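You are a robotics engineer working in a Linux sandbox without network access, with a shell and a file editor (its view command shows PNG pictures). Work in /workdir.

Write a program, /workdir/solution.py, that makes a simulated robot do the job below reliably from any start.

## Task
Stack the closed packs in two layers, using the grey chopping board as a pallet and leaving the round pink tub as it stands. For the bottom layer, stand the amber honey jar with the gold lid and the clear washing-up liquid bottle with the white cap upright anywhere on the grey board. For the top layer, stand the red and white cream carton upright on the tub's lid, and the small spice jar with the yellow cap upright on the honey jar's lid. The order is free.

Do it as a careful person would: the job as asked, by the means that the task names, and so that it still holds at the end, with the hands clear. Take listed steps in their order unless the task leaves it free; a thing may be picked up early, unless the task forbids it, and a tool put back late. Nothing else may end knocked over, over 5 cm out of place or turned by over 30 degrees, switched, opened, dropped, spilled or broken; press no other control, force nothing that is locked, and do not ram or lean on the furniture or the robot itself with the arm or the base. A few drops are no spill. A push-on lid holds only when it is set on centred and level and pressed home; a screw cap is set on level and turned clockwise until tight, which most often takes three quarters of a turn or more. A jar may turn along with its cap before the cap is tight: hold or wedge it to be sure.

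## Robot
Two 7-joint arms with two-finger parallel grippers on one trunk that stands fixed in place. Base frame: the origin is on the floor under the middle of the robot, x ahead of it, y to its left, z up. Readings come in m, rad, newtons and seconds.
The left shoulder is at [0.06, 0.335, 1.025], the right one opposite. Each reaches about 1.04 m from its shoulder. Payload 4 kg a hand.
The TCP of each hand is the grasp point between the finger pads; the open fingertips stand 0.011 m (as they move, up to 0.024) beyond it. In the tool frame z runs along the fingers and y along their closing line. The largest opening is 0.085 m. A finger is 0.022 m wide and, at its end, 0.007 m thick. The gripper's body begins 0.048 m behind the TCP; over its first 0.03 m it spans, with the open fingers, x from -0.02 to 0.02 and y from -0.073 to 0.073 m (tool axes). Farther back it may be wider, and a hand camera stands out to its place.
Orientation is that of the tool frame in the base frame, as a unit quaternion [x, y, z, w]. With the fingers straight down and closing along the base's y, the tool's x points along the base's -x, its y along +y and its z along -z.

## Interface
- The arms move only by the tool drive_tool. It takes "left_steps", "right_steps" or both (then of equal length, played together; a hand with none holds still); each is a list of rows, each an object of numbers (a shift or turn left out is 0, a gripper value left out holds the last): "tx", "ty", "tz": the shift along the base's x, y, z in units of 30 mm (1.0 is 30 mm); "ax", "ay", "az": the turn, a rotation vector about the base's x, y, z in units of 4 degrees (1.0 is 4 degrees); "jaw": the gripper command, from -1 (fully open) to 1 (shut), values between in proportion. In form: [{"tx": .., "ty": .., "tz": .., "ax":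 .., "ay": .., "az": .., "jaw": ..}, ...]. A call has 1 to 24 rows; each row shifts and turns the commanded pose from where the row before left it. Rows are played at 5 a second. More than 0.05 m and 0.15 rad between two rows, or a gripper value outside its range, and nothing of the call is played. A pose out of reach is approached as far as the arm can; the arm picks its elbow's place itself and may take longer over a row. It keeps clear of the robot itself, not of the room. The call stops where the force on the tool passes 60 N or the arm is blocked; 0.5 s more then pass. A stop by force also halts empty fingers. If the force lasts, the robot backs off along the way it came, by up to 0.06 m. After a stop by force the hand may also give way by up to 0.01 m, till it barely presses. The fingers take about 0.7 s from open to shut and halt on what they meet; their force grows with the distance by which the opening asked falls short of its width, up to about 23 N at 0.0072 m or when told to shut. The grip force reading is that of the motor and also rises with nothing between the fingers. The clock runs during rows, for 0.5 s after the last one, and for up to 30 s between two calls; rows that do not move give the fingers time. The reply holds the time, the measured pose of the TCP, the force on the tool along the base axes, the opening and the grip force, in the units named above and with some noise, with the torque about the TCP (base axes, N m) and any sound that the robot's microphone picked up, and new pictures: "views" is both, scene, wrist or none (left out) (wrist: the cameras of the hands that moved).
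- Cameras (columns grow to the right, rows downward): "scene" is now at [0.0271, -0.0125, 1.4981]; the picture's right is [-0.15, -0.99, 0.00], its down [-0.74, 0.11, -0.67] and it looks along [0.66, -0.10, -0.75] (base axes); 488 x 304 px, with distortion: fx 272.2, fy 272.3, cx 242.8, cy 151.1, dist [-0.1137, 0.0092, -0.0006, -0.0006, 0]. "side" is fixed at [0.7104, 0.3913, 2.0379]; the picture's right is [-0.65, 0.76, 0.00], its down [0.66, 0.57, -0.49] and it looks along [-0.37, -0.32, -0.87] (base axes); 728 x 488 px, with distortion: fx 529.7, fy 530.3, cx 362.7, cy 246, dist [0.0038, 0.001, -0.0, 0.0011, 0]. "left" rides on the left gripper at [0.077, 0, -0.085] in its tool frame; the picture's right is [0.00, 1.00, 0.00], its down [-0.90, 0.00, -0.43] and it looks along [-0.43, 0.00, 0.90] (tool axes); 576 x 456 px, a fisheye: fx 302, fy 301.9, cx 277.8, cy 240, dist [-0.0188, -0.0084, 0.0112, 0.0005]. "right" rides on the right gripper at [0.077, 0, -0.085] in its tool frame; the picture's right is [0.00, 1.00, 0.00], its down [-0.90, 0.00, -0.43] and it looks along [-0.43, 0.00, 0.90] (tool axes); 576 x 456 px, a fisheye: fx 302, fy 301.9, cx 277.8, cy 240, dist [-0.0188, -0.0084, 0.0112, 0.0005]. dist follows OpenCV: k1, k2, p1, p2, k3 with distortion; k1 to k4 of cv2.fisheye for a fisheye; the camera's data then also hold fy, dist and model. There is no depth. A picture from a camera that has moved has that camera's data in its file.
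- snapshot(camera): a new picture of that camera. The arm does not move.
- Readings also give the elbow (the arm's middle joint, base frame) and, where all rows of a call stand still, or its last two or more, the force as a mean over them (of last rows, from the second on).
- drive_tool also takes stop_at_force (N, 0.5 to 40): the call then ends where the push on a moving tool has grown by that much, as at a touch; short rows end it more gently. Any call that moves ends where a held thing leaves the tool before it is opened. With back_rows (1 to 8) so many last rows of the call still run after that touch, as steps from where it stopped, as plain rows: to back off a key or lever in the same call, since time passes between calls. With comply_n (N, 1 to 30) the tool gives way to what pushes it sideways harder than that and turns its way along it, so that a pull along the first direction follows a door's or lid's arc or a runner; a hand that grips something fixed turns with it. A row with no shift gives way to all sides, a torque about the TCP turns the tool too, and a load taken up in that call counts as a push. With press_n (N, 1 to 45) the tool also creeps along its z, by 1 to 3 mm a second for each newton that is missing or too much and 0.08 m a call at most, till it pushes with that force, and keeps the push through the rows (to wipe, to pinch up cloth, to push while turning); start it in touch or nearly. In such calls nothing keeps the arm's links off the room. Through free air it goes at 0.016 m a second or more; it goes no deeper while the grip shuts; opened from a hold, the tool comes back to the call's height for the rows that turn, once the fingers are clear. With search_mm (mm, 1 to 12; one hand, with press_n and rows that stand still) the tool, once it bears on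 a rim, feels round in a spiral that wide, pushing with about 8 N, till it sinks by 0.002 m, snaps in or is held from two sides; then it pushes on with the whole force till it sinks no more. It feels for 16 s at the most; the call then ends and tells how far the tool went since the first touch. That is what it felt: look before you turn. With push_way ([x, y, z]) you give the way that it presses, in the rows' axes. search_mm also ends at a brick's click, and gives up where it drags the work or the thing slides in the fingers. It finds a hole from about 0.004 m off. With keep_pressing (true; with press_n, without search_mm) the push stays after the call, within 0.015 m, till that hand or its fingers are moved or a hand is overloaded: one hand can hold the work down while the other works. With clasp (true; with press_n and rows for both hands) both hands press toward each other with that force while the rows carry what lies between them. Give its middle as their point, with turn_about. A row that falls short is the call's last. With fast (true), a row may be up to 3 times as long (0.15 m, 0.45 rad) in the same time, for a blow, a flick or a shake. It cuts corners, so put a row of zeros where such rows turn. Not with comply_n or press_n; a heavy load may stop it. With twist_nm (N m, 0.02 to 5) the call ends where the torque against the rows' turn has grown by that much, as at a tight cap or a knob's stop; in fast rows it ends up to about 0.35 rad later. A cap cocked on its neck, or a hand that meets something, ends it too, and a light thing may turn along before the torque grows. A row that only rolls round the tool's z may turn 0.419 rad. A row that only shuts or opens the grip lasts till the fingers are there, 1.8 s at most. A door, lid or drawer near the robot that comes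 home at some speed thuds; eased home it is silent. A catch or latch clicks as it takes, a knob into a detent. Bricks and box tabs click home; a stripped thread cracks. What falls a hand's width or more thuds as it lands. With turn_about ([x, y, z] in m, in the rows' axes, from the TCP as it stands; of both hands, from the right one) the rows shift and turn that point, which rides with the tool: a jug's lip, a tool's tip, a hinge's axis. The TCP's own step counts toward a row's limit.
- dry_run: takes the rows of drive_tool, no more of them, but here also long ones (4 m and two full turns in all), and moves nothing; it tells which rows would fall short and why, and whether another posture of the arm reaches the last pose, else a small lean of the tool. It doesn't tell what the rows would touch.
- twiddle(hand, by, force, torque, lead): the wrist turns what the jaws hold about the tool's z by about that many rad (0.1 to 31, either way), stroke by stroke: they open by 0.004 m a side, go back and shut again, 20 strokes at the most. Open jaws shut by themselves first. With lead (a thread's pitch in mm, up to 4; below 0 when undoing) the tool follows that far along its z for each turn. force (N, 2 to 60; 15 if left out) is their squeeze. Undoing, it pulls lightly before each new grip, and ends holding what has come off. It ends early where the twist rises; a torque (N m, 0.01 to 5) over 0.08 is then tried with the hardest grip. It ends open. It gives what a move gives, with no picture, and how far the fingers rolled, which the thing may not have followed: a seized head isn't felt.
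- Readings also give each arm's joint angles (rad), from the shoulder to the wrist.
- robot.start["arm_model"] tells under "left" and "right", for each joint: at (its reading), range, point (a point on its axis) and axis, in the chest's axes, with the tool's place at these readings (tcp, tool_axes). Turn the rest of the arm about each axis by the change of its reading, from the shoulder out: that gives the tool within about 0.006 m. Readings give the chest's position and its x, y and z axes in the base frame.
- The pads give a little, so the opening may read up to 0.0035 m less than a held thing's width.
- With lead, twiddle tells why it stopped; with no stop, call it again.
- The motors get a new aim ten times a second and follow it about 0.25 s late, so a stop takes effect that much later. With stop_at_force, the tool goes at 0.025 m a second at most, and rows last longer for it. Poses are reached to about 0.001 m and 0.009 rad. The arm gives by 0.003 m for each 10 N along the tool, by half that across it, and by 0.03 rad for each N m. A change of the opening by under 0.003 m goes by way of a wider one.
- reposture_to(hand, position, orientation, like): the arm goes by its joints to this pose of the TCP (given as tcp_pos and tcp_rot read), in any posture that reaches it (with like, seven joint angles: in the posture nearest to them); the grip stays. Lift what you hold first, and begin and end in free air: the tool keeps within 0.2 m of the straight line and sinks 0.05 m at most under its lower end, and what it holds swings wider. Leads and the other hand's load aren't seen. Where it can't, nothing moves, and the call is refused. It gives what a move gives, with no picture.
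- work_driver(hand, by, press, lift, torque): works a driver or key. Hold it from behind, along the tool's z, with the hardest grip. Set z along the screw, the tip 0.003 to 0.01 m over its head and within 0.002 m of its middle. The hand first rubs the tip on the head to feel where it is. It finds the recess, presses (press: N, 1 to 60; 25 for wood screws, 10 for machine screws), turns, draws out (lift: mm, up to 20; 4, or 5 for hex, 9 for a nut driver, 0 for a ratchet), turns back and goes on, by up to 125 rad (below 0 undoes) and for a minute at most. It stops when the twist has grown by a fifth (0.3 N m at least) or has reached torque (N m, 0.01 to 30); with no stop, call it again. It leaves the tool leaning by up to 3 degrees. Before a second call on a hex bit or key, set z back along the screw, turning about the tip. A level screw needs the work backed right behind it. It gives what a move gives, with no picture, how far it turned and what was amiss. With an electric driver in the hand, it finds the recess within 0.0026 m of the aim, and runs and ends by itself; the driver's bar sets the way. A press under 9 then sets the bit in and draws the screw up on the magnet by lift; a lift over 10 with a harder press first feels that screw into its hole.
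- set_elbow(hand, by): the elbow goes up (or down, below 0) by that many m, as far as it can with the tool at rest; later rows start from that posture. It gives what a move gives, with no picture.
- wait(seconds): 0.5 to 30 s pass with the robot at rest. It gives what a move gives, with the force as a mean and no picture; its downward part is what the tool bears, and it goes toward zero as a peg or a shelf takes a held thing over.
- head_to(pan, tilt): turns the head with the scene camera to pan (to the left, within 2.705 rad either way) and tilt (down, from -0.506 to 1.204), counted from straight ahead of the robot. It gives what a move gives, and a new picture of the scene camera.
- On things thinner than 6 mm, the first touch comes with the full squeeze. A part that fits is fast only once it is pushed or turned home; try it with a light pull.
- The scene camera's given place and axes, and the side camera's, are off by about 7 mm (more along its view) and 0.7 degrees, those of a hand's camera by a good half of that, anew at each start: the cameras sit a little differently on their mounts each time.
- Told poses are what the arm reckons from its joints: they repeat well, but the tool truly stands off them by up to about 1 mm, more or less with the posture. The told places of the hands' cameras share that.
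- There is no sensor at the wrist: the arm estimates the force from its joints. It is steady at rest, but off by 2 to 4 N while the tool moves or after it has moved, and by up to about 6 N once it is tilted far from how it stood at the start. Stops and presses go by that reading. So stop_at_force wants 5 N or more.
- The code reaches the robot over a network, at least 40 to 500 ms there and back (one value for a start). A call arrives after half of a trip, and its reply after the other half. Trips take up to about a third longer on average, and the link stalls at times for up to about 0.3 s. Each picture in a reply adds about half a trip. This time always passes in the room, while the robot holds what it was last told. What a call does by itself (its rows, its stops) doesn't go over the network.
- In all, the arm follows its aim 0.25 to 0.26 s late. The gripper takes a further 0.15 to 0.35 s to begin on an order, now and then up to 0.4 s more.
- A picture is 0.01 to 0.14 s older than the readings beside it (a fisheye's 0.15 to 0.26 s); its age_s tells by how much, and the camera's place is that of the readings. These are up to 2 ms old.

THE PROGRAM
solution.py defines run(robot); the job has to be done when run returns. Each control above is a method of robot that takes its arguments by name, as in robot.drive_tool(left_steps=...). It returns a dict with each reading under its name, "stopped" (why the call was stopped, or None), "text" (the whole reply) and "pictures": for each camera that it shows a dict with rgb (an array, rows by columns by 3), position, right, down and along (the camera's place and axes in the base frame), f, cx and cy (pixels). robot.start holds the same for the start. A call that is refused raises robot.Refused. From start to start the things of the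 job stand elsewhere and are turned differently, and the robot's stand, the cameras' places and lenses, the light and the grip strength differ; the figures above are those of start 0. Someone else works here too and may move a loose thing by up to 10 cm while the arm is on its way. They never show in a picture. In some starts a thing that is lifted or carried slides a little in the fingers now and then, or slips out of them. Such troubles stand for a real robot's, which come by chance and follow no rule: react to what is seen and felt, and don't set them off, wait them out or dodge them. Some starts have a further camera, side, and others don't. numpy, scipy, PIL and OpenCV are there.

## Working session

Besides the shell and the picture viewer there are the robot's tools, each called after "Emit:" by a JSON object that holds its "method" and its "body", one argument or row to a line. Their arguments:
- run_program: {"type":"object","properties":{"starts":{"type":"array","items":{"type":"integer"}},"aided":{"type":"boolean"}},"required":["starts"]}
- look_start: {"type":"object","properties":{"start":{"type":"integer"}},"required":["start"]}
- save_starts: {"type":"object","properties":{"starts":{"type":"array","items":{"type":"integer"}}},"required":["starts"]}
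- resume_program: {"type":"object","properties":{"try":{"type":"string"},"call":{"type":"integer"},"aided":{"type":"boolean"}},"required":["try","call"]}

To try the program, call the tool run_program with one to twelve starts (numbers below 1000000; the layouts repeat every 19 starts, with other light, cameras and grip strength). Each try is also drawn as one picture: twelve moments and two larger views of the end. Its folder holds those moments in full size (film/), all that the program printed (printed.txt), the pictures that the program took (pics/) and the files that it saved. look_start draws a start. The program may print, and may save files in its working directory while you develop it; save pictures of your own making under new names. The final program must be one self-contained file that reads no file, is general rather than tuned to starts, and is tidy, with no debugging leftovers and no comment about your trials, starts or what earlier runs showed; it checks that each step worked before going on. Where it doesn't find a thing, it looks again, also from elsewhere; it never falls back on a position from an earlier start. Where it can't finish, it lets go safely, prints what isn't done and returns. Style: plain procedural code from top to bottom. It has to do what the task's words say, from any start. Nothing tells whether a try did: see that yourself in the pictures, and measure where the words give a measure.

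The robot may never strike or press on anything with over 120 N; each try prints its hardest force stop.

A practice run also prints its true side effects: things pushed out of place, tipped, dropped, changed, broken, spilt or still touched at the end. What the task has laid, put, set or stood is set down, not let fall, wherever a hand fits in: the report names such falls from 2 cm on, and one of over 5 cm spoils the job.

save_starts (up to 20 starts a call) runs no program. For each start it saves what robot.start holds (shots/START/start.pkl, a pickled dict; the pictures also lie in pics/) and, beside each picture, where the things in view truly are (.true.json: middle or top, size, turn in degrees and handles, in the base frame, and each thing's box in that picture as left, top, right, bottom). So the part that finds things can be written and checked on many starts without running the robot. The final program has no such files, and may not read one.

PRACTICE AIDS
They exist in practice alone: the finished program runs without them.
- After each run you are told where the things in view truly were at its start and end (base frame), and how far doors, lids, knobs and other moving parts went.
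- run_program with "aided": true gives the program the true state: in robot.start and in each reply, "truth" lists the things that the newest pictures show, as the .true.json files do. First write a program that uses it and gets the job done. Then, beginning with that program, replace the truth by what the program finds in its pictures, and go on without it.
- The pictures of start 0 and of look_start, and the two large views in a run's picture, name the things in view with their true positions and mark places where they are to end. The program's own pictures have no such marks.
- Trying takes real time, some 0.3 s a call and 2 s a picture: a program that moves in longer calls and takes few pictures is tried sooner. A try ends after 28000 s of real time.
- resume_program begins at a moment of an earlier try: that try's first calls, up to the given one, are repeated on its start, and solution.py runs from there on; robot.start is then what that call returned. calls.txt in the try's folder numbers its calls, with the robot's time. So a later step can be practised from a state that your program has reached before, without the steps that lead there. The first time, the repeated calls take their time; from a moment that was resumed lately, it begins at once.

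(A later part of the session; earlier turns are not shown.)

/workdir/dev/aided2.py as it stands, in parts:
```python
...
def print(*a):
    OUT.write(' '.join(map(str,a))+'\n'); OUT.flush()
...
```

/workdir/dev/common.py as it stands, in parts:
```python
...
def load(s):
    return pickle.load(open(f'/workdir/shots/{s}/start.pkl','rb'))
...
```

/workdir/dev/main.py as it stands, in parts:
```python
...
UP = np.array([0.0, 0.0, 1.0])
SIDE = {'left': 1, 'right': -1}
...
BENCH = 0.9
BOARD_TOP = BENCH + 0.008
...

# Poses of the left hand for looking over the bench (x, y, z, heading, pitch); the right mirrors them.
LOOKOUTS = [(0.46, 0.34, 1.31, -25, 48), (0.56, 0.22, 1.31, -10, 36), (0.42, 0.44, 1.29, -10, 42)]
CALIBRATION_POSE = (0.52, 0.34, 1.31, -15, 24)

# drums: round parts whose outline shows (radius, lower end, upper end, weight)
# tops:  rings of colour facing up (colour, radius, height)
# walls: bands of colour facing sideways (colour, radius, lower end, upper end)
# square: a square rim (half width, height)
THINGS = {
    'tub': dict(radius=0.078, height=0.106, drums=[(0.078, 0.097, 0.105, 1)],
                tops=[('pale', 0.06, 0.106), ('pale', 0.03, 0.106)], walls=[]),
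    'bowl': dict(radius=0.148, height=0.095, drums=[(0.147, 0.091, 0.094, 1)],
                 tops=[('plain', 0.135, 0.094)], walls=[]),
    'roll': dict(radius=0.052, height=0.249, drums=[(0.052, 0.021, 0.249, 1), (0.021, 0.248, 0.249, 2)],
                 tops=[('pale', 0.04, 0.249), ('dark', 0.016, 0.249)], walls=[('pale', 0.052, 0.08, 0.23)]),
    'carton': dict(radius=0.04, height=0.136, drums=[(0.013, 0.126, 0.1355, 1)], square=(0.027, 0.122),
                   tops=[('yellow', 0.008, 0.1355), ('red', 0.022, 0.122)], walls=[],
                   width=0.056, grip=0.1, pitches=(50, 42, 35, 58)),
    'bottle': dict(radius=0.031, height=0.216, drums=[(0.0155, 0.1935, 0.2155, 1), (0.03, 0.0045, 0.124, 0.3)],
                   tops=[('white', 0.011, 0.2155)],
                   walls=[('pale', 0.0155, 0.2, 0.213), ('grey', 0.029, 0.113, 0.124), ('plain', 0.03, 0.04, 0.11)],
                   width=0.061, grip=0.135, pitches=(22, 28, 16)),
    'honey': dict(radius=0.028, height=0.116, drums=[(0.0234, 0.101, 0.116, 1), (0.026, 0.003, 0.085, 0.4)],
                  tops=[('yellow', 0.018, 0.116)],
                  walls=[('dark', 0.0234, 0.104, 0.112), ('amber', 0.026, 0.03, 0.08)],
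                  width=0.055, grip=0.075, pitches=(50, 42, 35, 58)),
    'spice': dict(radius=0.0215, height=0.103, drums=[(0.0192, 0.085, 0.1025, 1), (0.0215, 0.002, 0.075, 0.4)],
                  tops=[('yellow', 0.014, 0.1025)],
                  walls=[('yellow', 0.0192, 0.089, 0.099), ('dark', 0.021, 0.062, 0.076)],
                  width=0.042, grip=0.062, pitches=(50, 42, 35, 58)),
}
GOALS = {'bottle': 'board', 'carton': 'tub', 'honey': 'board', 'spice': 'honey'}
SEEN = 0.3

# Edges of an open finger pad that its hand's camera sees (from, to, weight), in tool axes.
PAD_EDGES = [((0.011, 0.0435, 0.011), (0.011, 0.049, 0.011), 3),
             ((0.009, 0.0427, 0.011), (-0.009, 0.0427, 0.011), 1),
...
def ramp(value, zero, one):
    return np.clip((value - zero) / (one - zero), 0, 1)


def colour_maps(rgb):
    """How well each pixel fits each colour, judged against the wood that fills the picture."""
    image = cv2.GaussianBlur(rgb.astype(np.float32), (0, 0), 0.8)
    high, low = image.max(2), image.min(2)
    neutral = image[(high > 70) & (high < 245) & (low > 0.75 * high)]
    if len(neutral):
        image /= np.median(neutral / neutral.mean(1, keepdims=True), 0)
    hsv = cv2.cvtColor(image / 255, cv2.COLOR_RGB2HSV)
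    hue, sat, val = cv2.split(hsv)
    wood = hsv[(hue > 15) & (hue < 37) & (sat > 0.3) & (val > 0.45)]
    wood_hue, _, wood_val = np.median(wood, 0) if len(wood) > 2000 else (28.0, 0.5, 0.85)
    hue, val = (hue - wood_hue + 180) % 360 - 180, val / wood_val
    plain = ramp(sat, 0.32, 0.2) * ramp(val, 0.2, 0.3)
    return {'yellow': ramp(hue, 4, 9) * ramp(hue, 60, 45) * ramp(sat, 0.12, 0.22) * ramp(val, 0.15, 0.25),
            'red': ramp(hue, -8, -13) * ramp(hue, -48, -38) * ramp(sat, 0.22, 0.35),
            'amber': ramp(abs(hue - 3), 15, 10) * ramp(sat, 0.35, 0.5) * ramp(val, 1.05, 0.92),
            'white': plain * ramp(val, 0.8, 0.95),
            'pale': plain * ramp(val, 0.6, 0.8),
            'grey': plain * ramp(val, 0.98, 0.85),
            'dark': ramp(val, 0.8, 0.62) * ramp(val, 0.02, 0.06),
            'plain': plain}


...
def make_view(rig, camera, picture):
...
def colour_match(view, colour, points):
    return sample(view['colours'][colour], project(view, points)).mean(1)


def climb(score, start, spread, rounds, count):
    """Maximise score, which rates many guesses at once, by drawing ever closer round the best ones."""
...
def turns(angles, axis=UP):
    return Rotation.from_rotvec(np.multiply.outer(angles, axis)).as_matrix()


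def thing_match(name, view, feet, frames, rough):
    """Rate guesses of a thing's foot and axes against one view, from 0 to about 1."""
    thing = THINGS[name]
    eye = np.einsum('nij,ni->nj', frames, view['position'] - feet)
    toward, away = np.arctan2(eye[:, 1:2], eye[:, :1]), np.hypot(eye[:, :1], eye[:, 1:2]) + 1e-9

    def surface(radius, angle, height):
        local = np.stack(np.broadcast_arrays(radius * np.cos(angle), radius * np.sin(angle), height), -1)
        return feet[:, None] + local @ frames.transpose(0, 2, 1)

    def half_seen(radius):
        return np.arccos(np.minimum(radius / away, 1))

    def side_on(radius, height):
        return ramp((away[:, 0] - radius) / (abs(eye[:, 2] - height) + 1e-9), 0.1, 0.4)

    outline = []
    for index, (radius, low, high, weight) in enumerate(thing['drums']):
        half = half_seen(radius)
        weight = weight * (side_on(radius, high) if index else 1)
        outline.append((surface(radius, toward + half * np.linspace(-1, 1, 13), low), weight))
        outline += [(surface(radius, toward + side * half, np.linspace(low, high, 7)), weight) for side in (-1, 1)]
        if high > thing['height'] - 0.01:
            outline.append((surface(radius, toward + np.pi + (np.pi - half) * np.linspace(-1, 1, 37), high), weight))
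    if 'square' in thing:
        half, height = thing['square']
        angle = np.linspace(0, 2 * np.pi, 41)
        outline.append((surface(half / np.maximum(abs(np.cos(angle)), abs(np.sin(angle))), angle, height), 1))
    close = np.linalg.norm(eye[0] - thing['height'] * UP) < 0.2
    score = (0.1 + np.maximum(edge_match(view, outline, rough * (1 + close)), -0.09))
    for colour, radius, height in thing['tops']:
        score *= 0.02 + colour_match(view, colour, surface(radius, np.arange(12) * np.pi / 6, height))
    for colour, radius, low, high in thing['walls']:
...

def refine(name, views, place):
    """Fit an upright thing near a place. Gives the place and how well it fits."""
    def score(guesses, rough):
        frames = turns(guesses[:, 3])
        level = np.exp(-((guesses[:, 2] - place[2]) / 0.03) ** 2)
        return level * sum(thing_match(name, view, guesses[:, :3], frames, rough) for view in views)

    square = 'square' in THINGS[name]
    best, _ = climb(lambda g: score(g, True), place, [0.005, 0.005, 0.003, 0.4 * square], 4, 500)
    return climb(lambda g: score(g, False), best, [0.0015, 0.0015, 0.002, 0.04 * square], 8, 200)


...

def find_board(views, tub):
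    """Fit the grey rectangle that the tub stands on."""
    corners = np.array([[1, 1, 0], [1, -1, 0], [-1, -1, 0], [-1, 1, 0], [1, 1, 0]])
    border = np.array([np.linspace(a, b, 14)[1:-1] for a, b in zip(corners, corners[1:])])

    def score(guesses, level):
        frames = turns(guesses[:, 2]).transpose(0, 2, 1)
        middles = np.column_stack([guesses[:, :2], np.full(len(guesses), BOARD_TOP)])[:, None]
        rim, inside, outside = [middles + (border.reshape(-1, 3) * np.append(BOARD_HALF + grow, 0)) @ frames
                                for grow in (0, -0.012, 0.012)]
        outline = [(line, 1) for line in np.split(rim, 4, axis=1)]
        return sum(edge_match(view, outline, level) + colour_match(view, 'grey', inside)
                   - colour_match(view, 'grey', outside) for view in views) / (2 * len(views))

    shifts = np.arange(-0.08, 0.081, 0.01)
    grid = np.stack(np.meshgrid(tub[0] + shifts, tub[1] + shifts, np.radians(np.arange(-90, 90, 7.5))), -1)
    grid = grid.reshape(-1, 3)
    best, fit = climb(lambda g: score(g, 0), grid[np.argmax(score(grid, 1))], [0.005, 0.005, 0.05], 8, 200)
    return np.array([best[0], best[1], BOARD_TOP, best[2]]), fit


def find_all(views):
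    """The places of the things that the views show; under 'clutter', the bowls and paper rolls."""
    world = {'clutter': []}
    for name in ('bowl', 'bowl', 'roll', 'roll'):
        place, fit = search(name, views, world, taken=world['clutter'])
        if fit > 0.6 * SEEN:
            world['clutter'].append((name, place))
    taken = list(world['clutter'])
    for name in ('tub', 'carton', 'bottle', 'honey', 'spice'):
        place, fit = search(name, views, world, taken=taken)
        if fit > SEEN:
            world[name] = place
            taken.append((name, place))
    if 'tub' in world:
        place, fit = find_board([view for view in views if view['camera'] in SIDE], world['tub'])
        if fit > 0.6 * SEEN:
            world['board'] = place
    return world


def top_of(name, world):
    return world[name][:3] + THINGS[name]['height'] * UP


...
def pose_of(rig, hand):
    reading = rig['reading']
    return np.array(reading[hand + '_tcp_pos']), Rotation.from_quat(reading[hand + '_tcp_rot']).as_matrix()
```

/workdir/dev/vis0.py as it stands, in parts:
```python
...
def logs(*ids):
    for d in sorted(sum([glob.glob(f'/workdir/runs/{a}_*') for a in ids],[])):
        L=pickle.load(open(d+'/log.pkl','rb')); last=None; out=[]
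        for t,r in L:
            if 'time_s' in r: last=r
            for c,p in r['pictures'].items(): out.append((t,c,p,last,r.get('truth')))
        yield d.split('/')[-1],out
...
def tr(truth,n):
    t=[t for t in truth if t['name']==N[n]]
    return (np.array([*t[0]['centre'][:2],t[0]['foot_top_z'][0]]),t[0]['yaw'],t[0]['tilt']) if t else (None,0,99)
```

View /tmp/a.png

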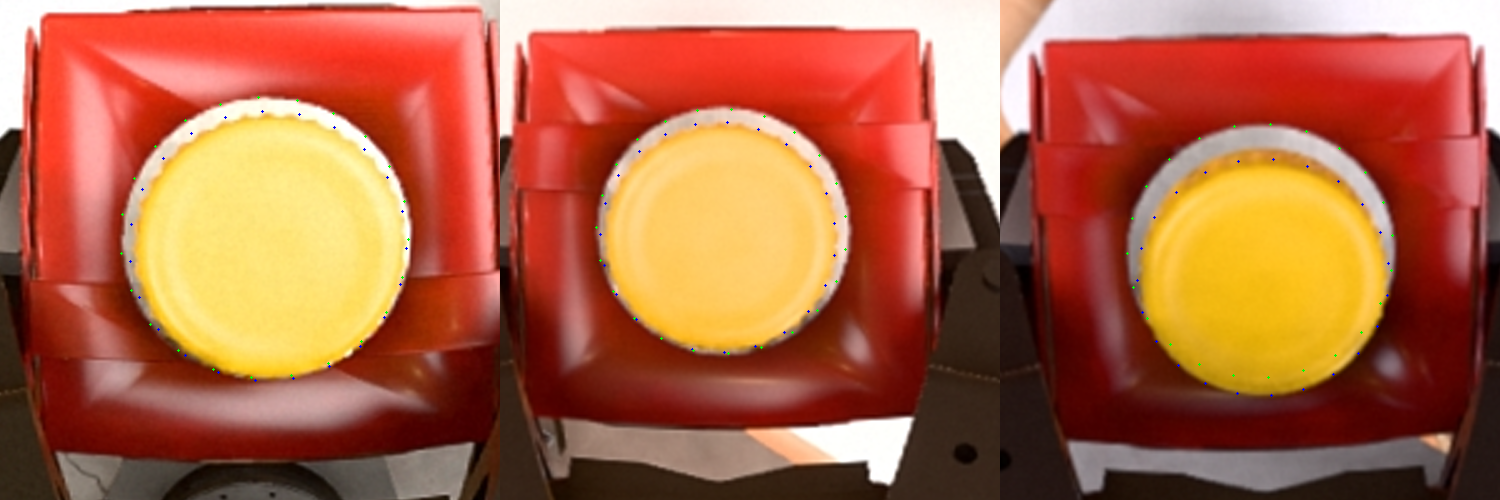

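```bash
cd /workdir/dev && export OMP_NUM_THREADS=1 OPENBLAS_NUM_THREADS=1 && cp main.py main_v0.py && python - <<'E'
s=open('main.py').read()
a=s.index('# Poses of the left hand'); b=s.index('# Edges of an open finger')
s=s[:a]+'''# Poses of the left hand for looking over the bench (x, y, z, heading, pitch); the right mirrors them.
LOOKOUTS = [(0.46, 0.34, 1.31, -25, 48), (0.56, 0.22, 1.31, -10, 36), (0.42, 0.44, 1.29, -10, 42)]

# drums:  round parts whose whole outline shows (radius, lower end, upper end, weight)
# body:   a round part that shows only from the side (the same)
# square: a square rim (half width, height)
# tops:   rings of colour facing up (colour, radius, height)
# walls:  bands of colour facing sideways (colour, radius, lower end, upper end)
# width, grip, pitches: the opening on a pack, the height to grip it at, and the hand's pitches by preference
THINGS = {
    'bowl': dict(radius=0.148, height=0.095, drums=[(0.147, 0.091, 0.094, 1)],
                 tops=[('plain', 0.135, 0.094)], walls=[]),
    'roll': dict(radius=0.052, height=0.249, drums=[(0.052, 0.021, 0.249, 1), (0.021, 0.248, 0.249, 2)],
                 tops=[('pale', 0.04, 0.249), ('dark', 0.016, 0.249)], walls=[('pale', 0.052, 0.08, 0.23)]),
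    'tub': dict(radius=0.078, height=0.106, drums=[(0.078, 0.097, 0.105, 1)],
                tops=[('pale', 0.06, 0.106)], walls=[('pink', 0.062, 0.015, 0.045)]),
    'carton': dict(radius=0.04, height=0.136, drums=[(0.013, 0.126, 0.1355, 0.5), (0.016, 0.122, 0.1225, 1)],
                   square=(0.027, 0.122), tops=[('yellow', 0.008, 0.1355), ('red', 0.022, 0.122)], walls=[],
                   width=0.055, grip=0.1, pitches=(50, 42, 35, 58)),
    'bottle': dict(radius=0.031, height=0.216, drums=[(0.0155, 0.1935, 0.2155, 1)], body=(0.03, 0.0045, 0.124, 0.3),
                   tops=[('white', 0.011, 0.2155)],
                   walls=[('pale', 0.0155, 0.2, 0.213), ('grey', 0.029, 0.113, 0.124), ('plain', 0.03, 0.04, 0.11)],
                   width=0.061, grip=0.135, pitches=(22, 28, 16)),
    'honey': dict(radius=0.028, height=0.116, drums=[(0.0234, 0.101, 0.116, 1)], body=(0.026, 0.003, 0.085, 0.4),
                  tops=[('yellow', 0.018, 0.116)],
                  walls=[('dark', 0.0234, 0.104, 0.112), ('amber', 0.026, 0.03, 0.08)],
                  width=0.055, grip=0.075, pitches=(50, 42, 35, 58)),
    'spice': dict(radius=0.0215, height=0.103, drums=[(0.0188, 0.085, 0.1025, 1)], body=(0.0215, 0.002, 0.075, 0.4),
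                  tops=[('yellow', 0.014, 0.1025)],
                  walls=[('yellow', 0.019, 0.089, 0.099), ('dark', 0.021, 0.062, 0.076)],
                  width=0.042, grip=0.062, pitches=(50, 42, 35, 58)),
}
GOALS = {'bottle': 'board', 'carton': 'tub', 'honey': 'board', 'spice': 'honey'}
SEEN = 0.25

'''+s[b:]
s=s.replace("""            'amber':""","""            'pink': ramp(hue, -3, -8) * ramp(hue, -60, -45) * ramp(sat, 0.06, 0.14),
            'amber':""")
a=s.index("    outline = []\n    for index"); b=s.index("    if 'square' in thing:")
s=s[:a]+'''    def sides_and_foot(radius, low, high):
        half = half_seen(radius)
        return [surface(radius, toward + side * half, np.linspace(low, high, 7)) for side in (-1, 1)] + [
            surface(radius, toward + half * np.linspace(-1, 1, 13), low)]

    outline = []
    for radius, low, high, weight in thing['drums']:
        far_rim = surface(radius, toward + np.pi + (np.pi - half_seen(radius)) * np.linspace(-1, 1, 37), high)
        outline += [(line, weight) for line in sides_and_foot(radius, low, high) + [far_rim]]
    if 'body' in thing:
        radius, low, high, weight = thing['body']
        outline += [(line, weight * side_on(radius, high)) for line in sides_and_foot(radius, low, high)]
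'''+s[b:]
open('main.py','w').write(s)
E
cat > t6.py <<'E'
import sys,time,pickle
from vis0 import tr
import main as M, numpy as np
np.set_printoptions(precision=1,suppress=True,linewidth=220)
MO=pickle.load(open('mounts_004.pkl','rb')); ST={}
for d,t,c,p,r,T in pickle.load(open('inhand.pkl','rb')):
    n,s=t.split()
    if s=='at': continue
    rig=dict(mounts=MO[d],reading=r); v=M.make_view(rig,c,p); tcp,tool=M.pose_of(rig,c); th=M.THINGS[n]
    tp,yaw,tilt=tr(T,n)
    fits=[M.refine(n,[v],np.append(tcp-g*M.UP,np.arctan2(tool[1,2],tool[0,2]))) for g in np.arange(th['grip'],th['height'],.008)]
    pl,f=max(fits,key=lambda x:x[1])
    fw=np.cross(M.UP,tool[:,1]); e=np.array([(pl[:3]-tp)@fw,pl[2]-tp[2]])*1000
    other=max([x[1] for x in fits if abs(x[0][2]-pl[2])>.005]+[0])
    if s=='shut': e0=e
    ST.setdefault(n,[]).append((f*100,100*other/f,*e,*(e-e0)))
    if np.abs(e-e0).max()>2: print(d,t,e,e0,round(f,2),tilt)
for n,a in ST.items(): print(n,'\n',np.percentile(a,[0,50,100],axis=0))
E
python t6.py
```

```text
004_start8 carton lifted [ 0.4 -1.1] [0.1 1.6] 0.61 0
004_start8 spice carried [10.9  3.9] [ 0.2 -0.8] 0.8 13
004_start9 bottle carried [-6.9  1.3] [0.1 1.1] 0.63 4
bottle 
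 [[56.8 38.9 -6.9 -1.5 -6.9 -0.5]
 [68.8 57.1  0.   0.4  0.   0. ]
 [86.7 64.6  1.   1.3  1.5  0.9]]
carton 
 [[52.  28.4 -1.1 -1.1 -0.8 -2.6]
 [63.7 61.7  0.1  0.2  0.   0. ]
 [73.2 84.5  0.9  1.6  1.   0.7]]
honey 
 [[67.7 35.9 -1.2 -1.6 -1.2 -1.2]
 [81.8 42.8 -0.2 -0.1  0.   0. ]
 [89.3 58.6  0.7  1.4  0.4  1.1]]
spice 
 [[72.3 26.7 -0.7 -1.2 -0.9 -0.6]
 [81.2 47.2  0.1 -0.5  0.   0. ]
 [87.9 81.2 10.9  3.9 10.6  4.7]]
```

```bash
cd /workdir/dev && export OMP_NUM_THREADS=1 OPENBLAS_NUM_THREADS=1 && python - <<'E'
s=open('main.py').read()
a=s.index('def refine('); b=s.index('def find_board(')
s=s[:a]+'''def refine(name, views, place, leeway=0.03):
    """Fit an upright thing near a place, with some leeway in height. Gives the place and how well it fits."""
    def score(guesses, rough):
        frames = turns(guesses[:, 3])
        level = np.exp(-((guesses[:, 2] - place[2]) / leeway) ** 2)
        return level * np.mean([thing_match(name, view, guesses[:, :3], frames, rough) for view in views], 0)

    square = 'square' in THINGS[name]
    spread = [0.005, 0.005, min(0.003, leeway / 3), 0.4 * square]
    best, _ = climb(lambda g: score(g, True), place, spread, 4, 500)
    return climb(lambda g: score(g, False), best, np.multiply(spread, [0.3, 0.3, 0.6, 0.1]), 8, 200)


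def search(name, views, world, taken, near=None):
    """Look for an upright thing all over the bench, or only near a place, but not where others stand."""
    low, high = ((0.36, -0.65), (1.1, 0.7)) if near is None else (near[:2] - 0.12, near[:2] + 0.12)
    x, y = np.meshgrid(np.arange(low[0], high[0], 0.005), np.arange(low[1], high[1], 0.005))
    feet = np.column_stack([x.ravel(), y.ravel(), np.full(x.size, (BENCH + BOARD_TOP) / 2)])
    for support in ('tub', 'honey'):
        if support in world and name in GOALS and support in ('tub', GOALS[name]):
            feet[apart(feet, world[support]) < THINGS[support]['radius'], 2] = top_of(support, world)[2]
    free = np.ones(len(feet), bool)
    for other, place in taken:
        free &= (apart(feet, place) > THINGS[other]['radius'] + 0.005) | (abs(feet[:, 2] - place[2]) > 0.08)
    colour, radius, height = THINGS[name]['tops'][0]
    probes = np.array([[radius, 0, height], [-radius, 0, height], [0, radius, height], [0, -radius, height]])
    total = np.zeros(x.shape)
    for view in views:
        likely = free & (colour_match(view, colour, feet[:, None] + probes) > 0.4)
        scores = np.zeros(len(feet))
        if likely.any():
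            scores[likely] = thing_match(name, view, feet[likely], turns(np.zeros(likely.sum())), True)
        scores = scores.reshape(x.shape)
        slack = 3 if view['camera'] in SIDE else 11
        total += 0.1 * scores + 0.9 * cv2.dilate(scores, np.ones((slack, slack)))
    best = np.append(feet[np.argmax(total.ravel() * free)], 0)
    return refine(name, [view for view in views if view['camera'] in SIDE], best)


'''+s[b:]
s=s.replace('''def thing_match(''','''def apart(a, b):
    """The distance between places as seen from above."""
    return np.linalg.norm(a[..., :2] - b[..., :2], axis=-1)


def top_of(name, world):
    return world[name][:3] + THINGS[name]['height'] * UP


def thing_match(''')
s=s.replace('''    return world


def top_of(name, world):
    return world[name][:3] + THINGS[name]['height'] * UP
''','''    return world
''')
open('main.py','w').write(s)
E
cat > t7.py <<'E'
# per-thing fits in surveys: at the true place, and best elsewhere
import sys,time,pickle
from vis0 import logs,tr
import main as M, numpy as np
np.set_printoptions(precision=0,suppress=True,linewidth=220)
MO=pickle.load(open('mounts_004.pkl','rb')); ST={}
for d,L in logs('004'):
    rig=dict(mounts=MO[d])
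    for tag in('survey','honey survey','spice survey'):
        if tag=='spice survey' and d[9:] in('8','11','12'): continue
        views=[];T=[]
        for t,c,p,r,T_ in L:
            if t==tag: rig['reading']=r; views.append(M.make_view(rig,c,p)); T+=T_
        hv=[v for v in views if v['camera'] in M.SIDE]
        b=[t_ for t_ in T+L[0][4] if t_['name']=='grey chopping board'][0]; b=np.r_[b.get('top',b.get('centre'))[:2],.908,0]
        W={'tub':b+[0,.055,0,0],'bowl':b+[.143,-.245,-.008,0],'roll':b+[.129,.211,-.008,0]}
        for n in M.GOALS: W[n]=np.r_[tr(T,n)[0],np.radians(tr(T,n)[1])]
        for n in ('tub',*M.GOALS):
            oth=[(k,v) for k,v in W.items() if k!=n]
            pl,f=M.search(n,views,W,oth)
            pl2,f2=M.search(n,views,W,list(W.items()))
            if M.apart(pl2,W[n])<.02: f2=0
            each=[M.thing_match(n,v,pl[None,:3],M.turns(pl[3:]),False)[0] for v in hv]
            e=(pl-W[n])*1000; ey=abs((np.degrees(e[3]/1000)+45)%90-45) if n=='carton' else 0
            ST.setdefault((n,tag),[]).append((100*f,100*max(each),100*f2,np.hypot(*e[:2]),e[2],ey))
for n,a in sorted(ST.items()): print(n,*np.percentile(a,[0,50,100],axis=0).T)
E
python t7.py
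```

```text
('bottle', 'honey survey') [29. 37. 48.] [52. 69. 79.] [ 6. 16. 20.] [ 0.  2. 12.] [-7.  0.  4.] [0. 0. 0.]
('bottle', 'spice survey') [28. 38. 49.] [54. 70. 80.] [10. 14. 18.] [ 1.  2. 15.] [-9.  0.  4.] [0. 0. 0.]
('bottle', 'survey') [51. 60. 71.] [59. 73. 76.] [13. 19. 22.] [0. 2. 3.] [-1.  1.  3.] [0. 0. 0.]
('carton', 'honey survey') [31. 42. 47.] [39. 47. 56.] [ 9. 10. 14.] [1. 2. 3.] [-2. -0.  3.] [0. 1. 4.]
('carton', 'spice survey') [33. 40. 44.] [33. 47. 49.] [ 9. 10. 13.] [1. 2. 3.] [-2. -0.  4.] [0. 1. 4.]
('carton', 'survey') [17. 47. 52.] [25. 68. 76.] [0. 0. 2.] [0. 2. 4.] [-5.  0.  3.] [0. 1. 5.]
('honey', 'honey survey') [37. 51. 57.] [48. 54. 60.] [ 0.  5. 15.] [1. 2. 4.] [-3. -0.  2.] [0. 0. 0.]
('honey', 'spice survey') [12. 16. 21.] [14. 18. 32.] [ 6. 12. 16.] [ 1.  2. 78.] [-5. -3. -1.] [0. 0. 0.]
('honey', 'survey') [12. 42. 56.] [13. 58. 81.] [ 0.  5. 14.] [1. 2. 3.] [-4.  0.  3.] [0. 0. 0.]
('spice', 'honey survey') [50. 60. 70.] [62. 78. 83.] [14. 24. 26.] [0. 1. 3.] [-2.  0.  5.] [0. 0. 0.]
('spice', 'spice survey') [36. 52. 60.] [44. 57. 67.] [ 0.  7. 11.] [1. 1. 3.] [-2.  1.  3.] [0. 0. 0.]
('spice', 'survey') [44. 60. 69.] [59. 76. 83.] [ 9. 34. 45.] [0. 1. 3.] [-3.  0.  6.] [0. 0. 0.]
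('tub', 'honey survey') [42. 46. 53.] [47. 55. 65.] [17. 18. 20.] [0. 2. 3.] [-3. -1.  3.] [0. 0. 0.]
('tub', 'spice survey') [30. 40. 43.] [45. 56. 70.] [16. 18. 20.] [2. 2. 5.] [-5. -2.  0.] [0. 0. 0.]
('tub', 'survey') [58. 65. 69.] [60. 67. 74.] [15. 18. 20.] [1. 2. 4.] [-3. -0.  3.] [0. 0. 0.]
```

```bash
cd /workdir/dev && export OMP_NUM_THREADS=1 OPENBLAS_NUM_THREADS=1 && python - <<'E'
s=open('main.py').read()
s=s.replace("""        level = np.exp(-((guesses[:, 2] - place[2]) / leeway) ** 2)
        return level * np.mean([thing_match(name, view, guesses[:, :3], frames, rough) for view in views], 0)
""","""        matches = np.array([thing_match(name, view, guesses[:, :3], frames, rough) for view in views])
        return np.sqrt((matches ** 2).mean(0)) * np.exp(-((guesses[:, 2] - place[2]) / leeway) ** 2)
""")
s=s.replace("""    for support in ('tub', 'honey'):
        if support in world and name in GOALS and support in ('tub', GOALS[name]):
            feet[apart(feet, world[support]) < THINGS[support]['radius'], 2] = top_of(support, world)[2]
""","""    if name in GOALS and 'tub' in world:
        feet[apart(feet, world['tub']) < THINGS['tub']['radius'], 2] = top_of('tub', world)[2]
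""")
open('main.py','w').write(s)
t=open('t7.py').read()
t=t.replace("            if M.apart(pl2","            if n=='spice' and tag=='spice survey': pl,f=M.refine(n,hv,W[n]+[.003,.003,0,0])\n            if f2>.24: print(d,tag,n,(pl2-b)*1000,round(f2,2))\n            if M.apart(pl2")
open('t7.py','w').write(t)
E
python t7.py
```

```text
004_start10 survey spice [ -88. -384.   -3.    0.] 0.26
004_start10 honey survey spice [-44. -67.  -2.   0.] 0.31
004_start11 honey survey bottle [-69. 103.  -3.   0.] 0.26
004_start11 honey survey spice [ -43. -112.   -5.    0.] 0.35
004_start12 survey spice [ -95. -333.   -1.    0.] 0.25
004_start12 honey survey spice [-44. -71.  -0.   0.] 0.26
004_start13 survey honey [ -86. -346.   -0.    0.] 0.4
004_start13 honey survey tub [ -57. -382.   -1.    0.] 0.25
004_start13 honey survey bottle [-118.  303.   -5.    0.] 0.27
004_start13 honey survey spice [-43. -60.  -5.   0.] 0.36
004_start14 honey survey spice [ -36. -110.   -5.    0.] 0.33
004_start15 survey spice [ -90. -433.    3.    0.] 0.28
004_start15 honey survey tub [ -59. -382.    0.    0.] 0.24
004_start15 honey survey spice [-46. -61.  -4.   0.] 0.36
004_start15 spice survey tub [ -59. -382.   -1.    0.] 0.24
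004_start16 honey survey spice [ -40. -112.   -7.    0.] 0.3
004_start17 spice survey tub [ -58. -382.   -0.    0.] 0.25
004_start18 survey honey [ -73. -450.   -6.    0.] 0.33
004_start18 survey spice [ -65. -435.   -2.    0.] 0.25
004_start18 honey survey bottle [-139.  321.   -5.    0.] 0.25
004_start18 honey survey honey [-50. -85.  -2.   0.] 0.55
004_start18 honey survey spice [ -36. -115.   -6.    0.] 0.27
004_start7 honey survey tub [ -58. -383.   -1.    0.] 0.25
004_start7 honey survey spice [ -40. -112.   -5.    0.] 0.35
004_start7 spice survey tub [ -58. -383.   -0.    0.] 0.25
004_start8 honey survey tub [ -58. -385.   -1.    0.] 0.25
004_start8 honey survey bottle [-117.  301.   -5.    0.] 0.28
004_start8 honey survey spice [ -40. -112.   -4.    0.] 0.37
('bottle', 'honey survey') [37. 48. 57.] [53. 70. 80.] [ 9. 18. 28.] [ 0.  2. 16.] [-9.  1.  3.] [0. 0. 0.]
('bottle', 'spice survey') [38. 48. 58.] [55. 70. 81.] [10. 17. 19.] [ 1.  2. 16.] [-9.  0.  4.] [0. 0. 0.]
('bottle', 'survey') [55. 61. 71.] [59. 73. 77.] [16. 19. 24.] [0. 2. 2.] [-1.  1.  3.] [0. 0. 0.]
('carton', 'honey survey') [32. 43. 48.] [39. 47. 56.] [13. 15. 19.] [1. 2. 3.] [-2. -0.  3.] [0. 1. 3.]
('carton', 'spice survey') [33. 41. 44.] [34. 47. 50.] [13. 14. 18.] [1. 2. 2.] [-1. -0.  4.] [0. 1. 4.]
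('carton', 'survey') [19. 52. 57.] [25. 68. 77.] [0. 0. 4.] [0. 2. 4.] [-5. -1.  2.] [0. 1. 4.]
('honey', 'honey survey') [41. 51. 57.] [49. 56. 60.] [ 0.  7. 20.] [1. 2. 4.] [-3. -0.  2.] [0. 0. 0.]
('honey', 'spice survey') [14. 16. 22.] [14. 18. 32.] [ 9. 17. 22.] [ 1.  2. 79.] [-8. -4. -0.] [0. 0. 0.]
('honey', 'survey') [12. 45. 59.] [13. 59. 82.] [ 0.  6. 19.] [1. 2. 3.] [-4. -0.  3.] [0. 0. 0.]
('spice', 'honey survey') [56. 61. 71.] [62. 78. 85.] [17. 32. 37.] [0. 2. 3.] [-2.  0.  5.] [0. 0. 0.]
('spice', 'spice survey') [38. 52. 60.] [47. 57. 67.] [ 0. 10. 15.] [1. 1. 2.] [-2.  1.  3.] [0. 0. 0.]
('spice', 'survey') [51. 60. 69.] [60. 77. 84.] [10. 16. 28.] [1. 1. 3.] [-3.  1.  6.] [0. 0. 0.]
('tub', 'honey survey') [44. 49. 53.] [47. 63. 73.] [18. 21. 25.] [0. 2. 8.] [-7. -1. -0.] [0. 0. 0.]
('tub', 'spice survey') [34. 46. 52.] [47. 63. 72.] [18. 20. 25.] [4. 6. 8.] [-7. -6. -4.] [0. 0. 0.]
('tub', 'survey') [58. 65. 69.] [59. 67. 75.] [16. 21. 23.] [1. 2. 4.] [-3. -0.  3.] [0. 0. 0.]
```

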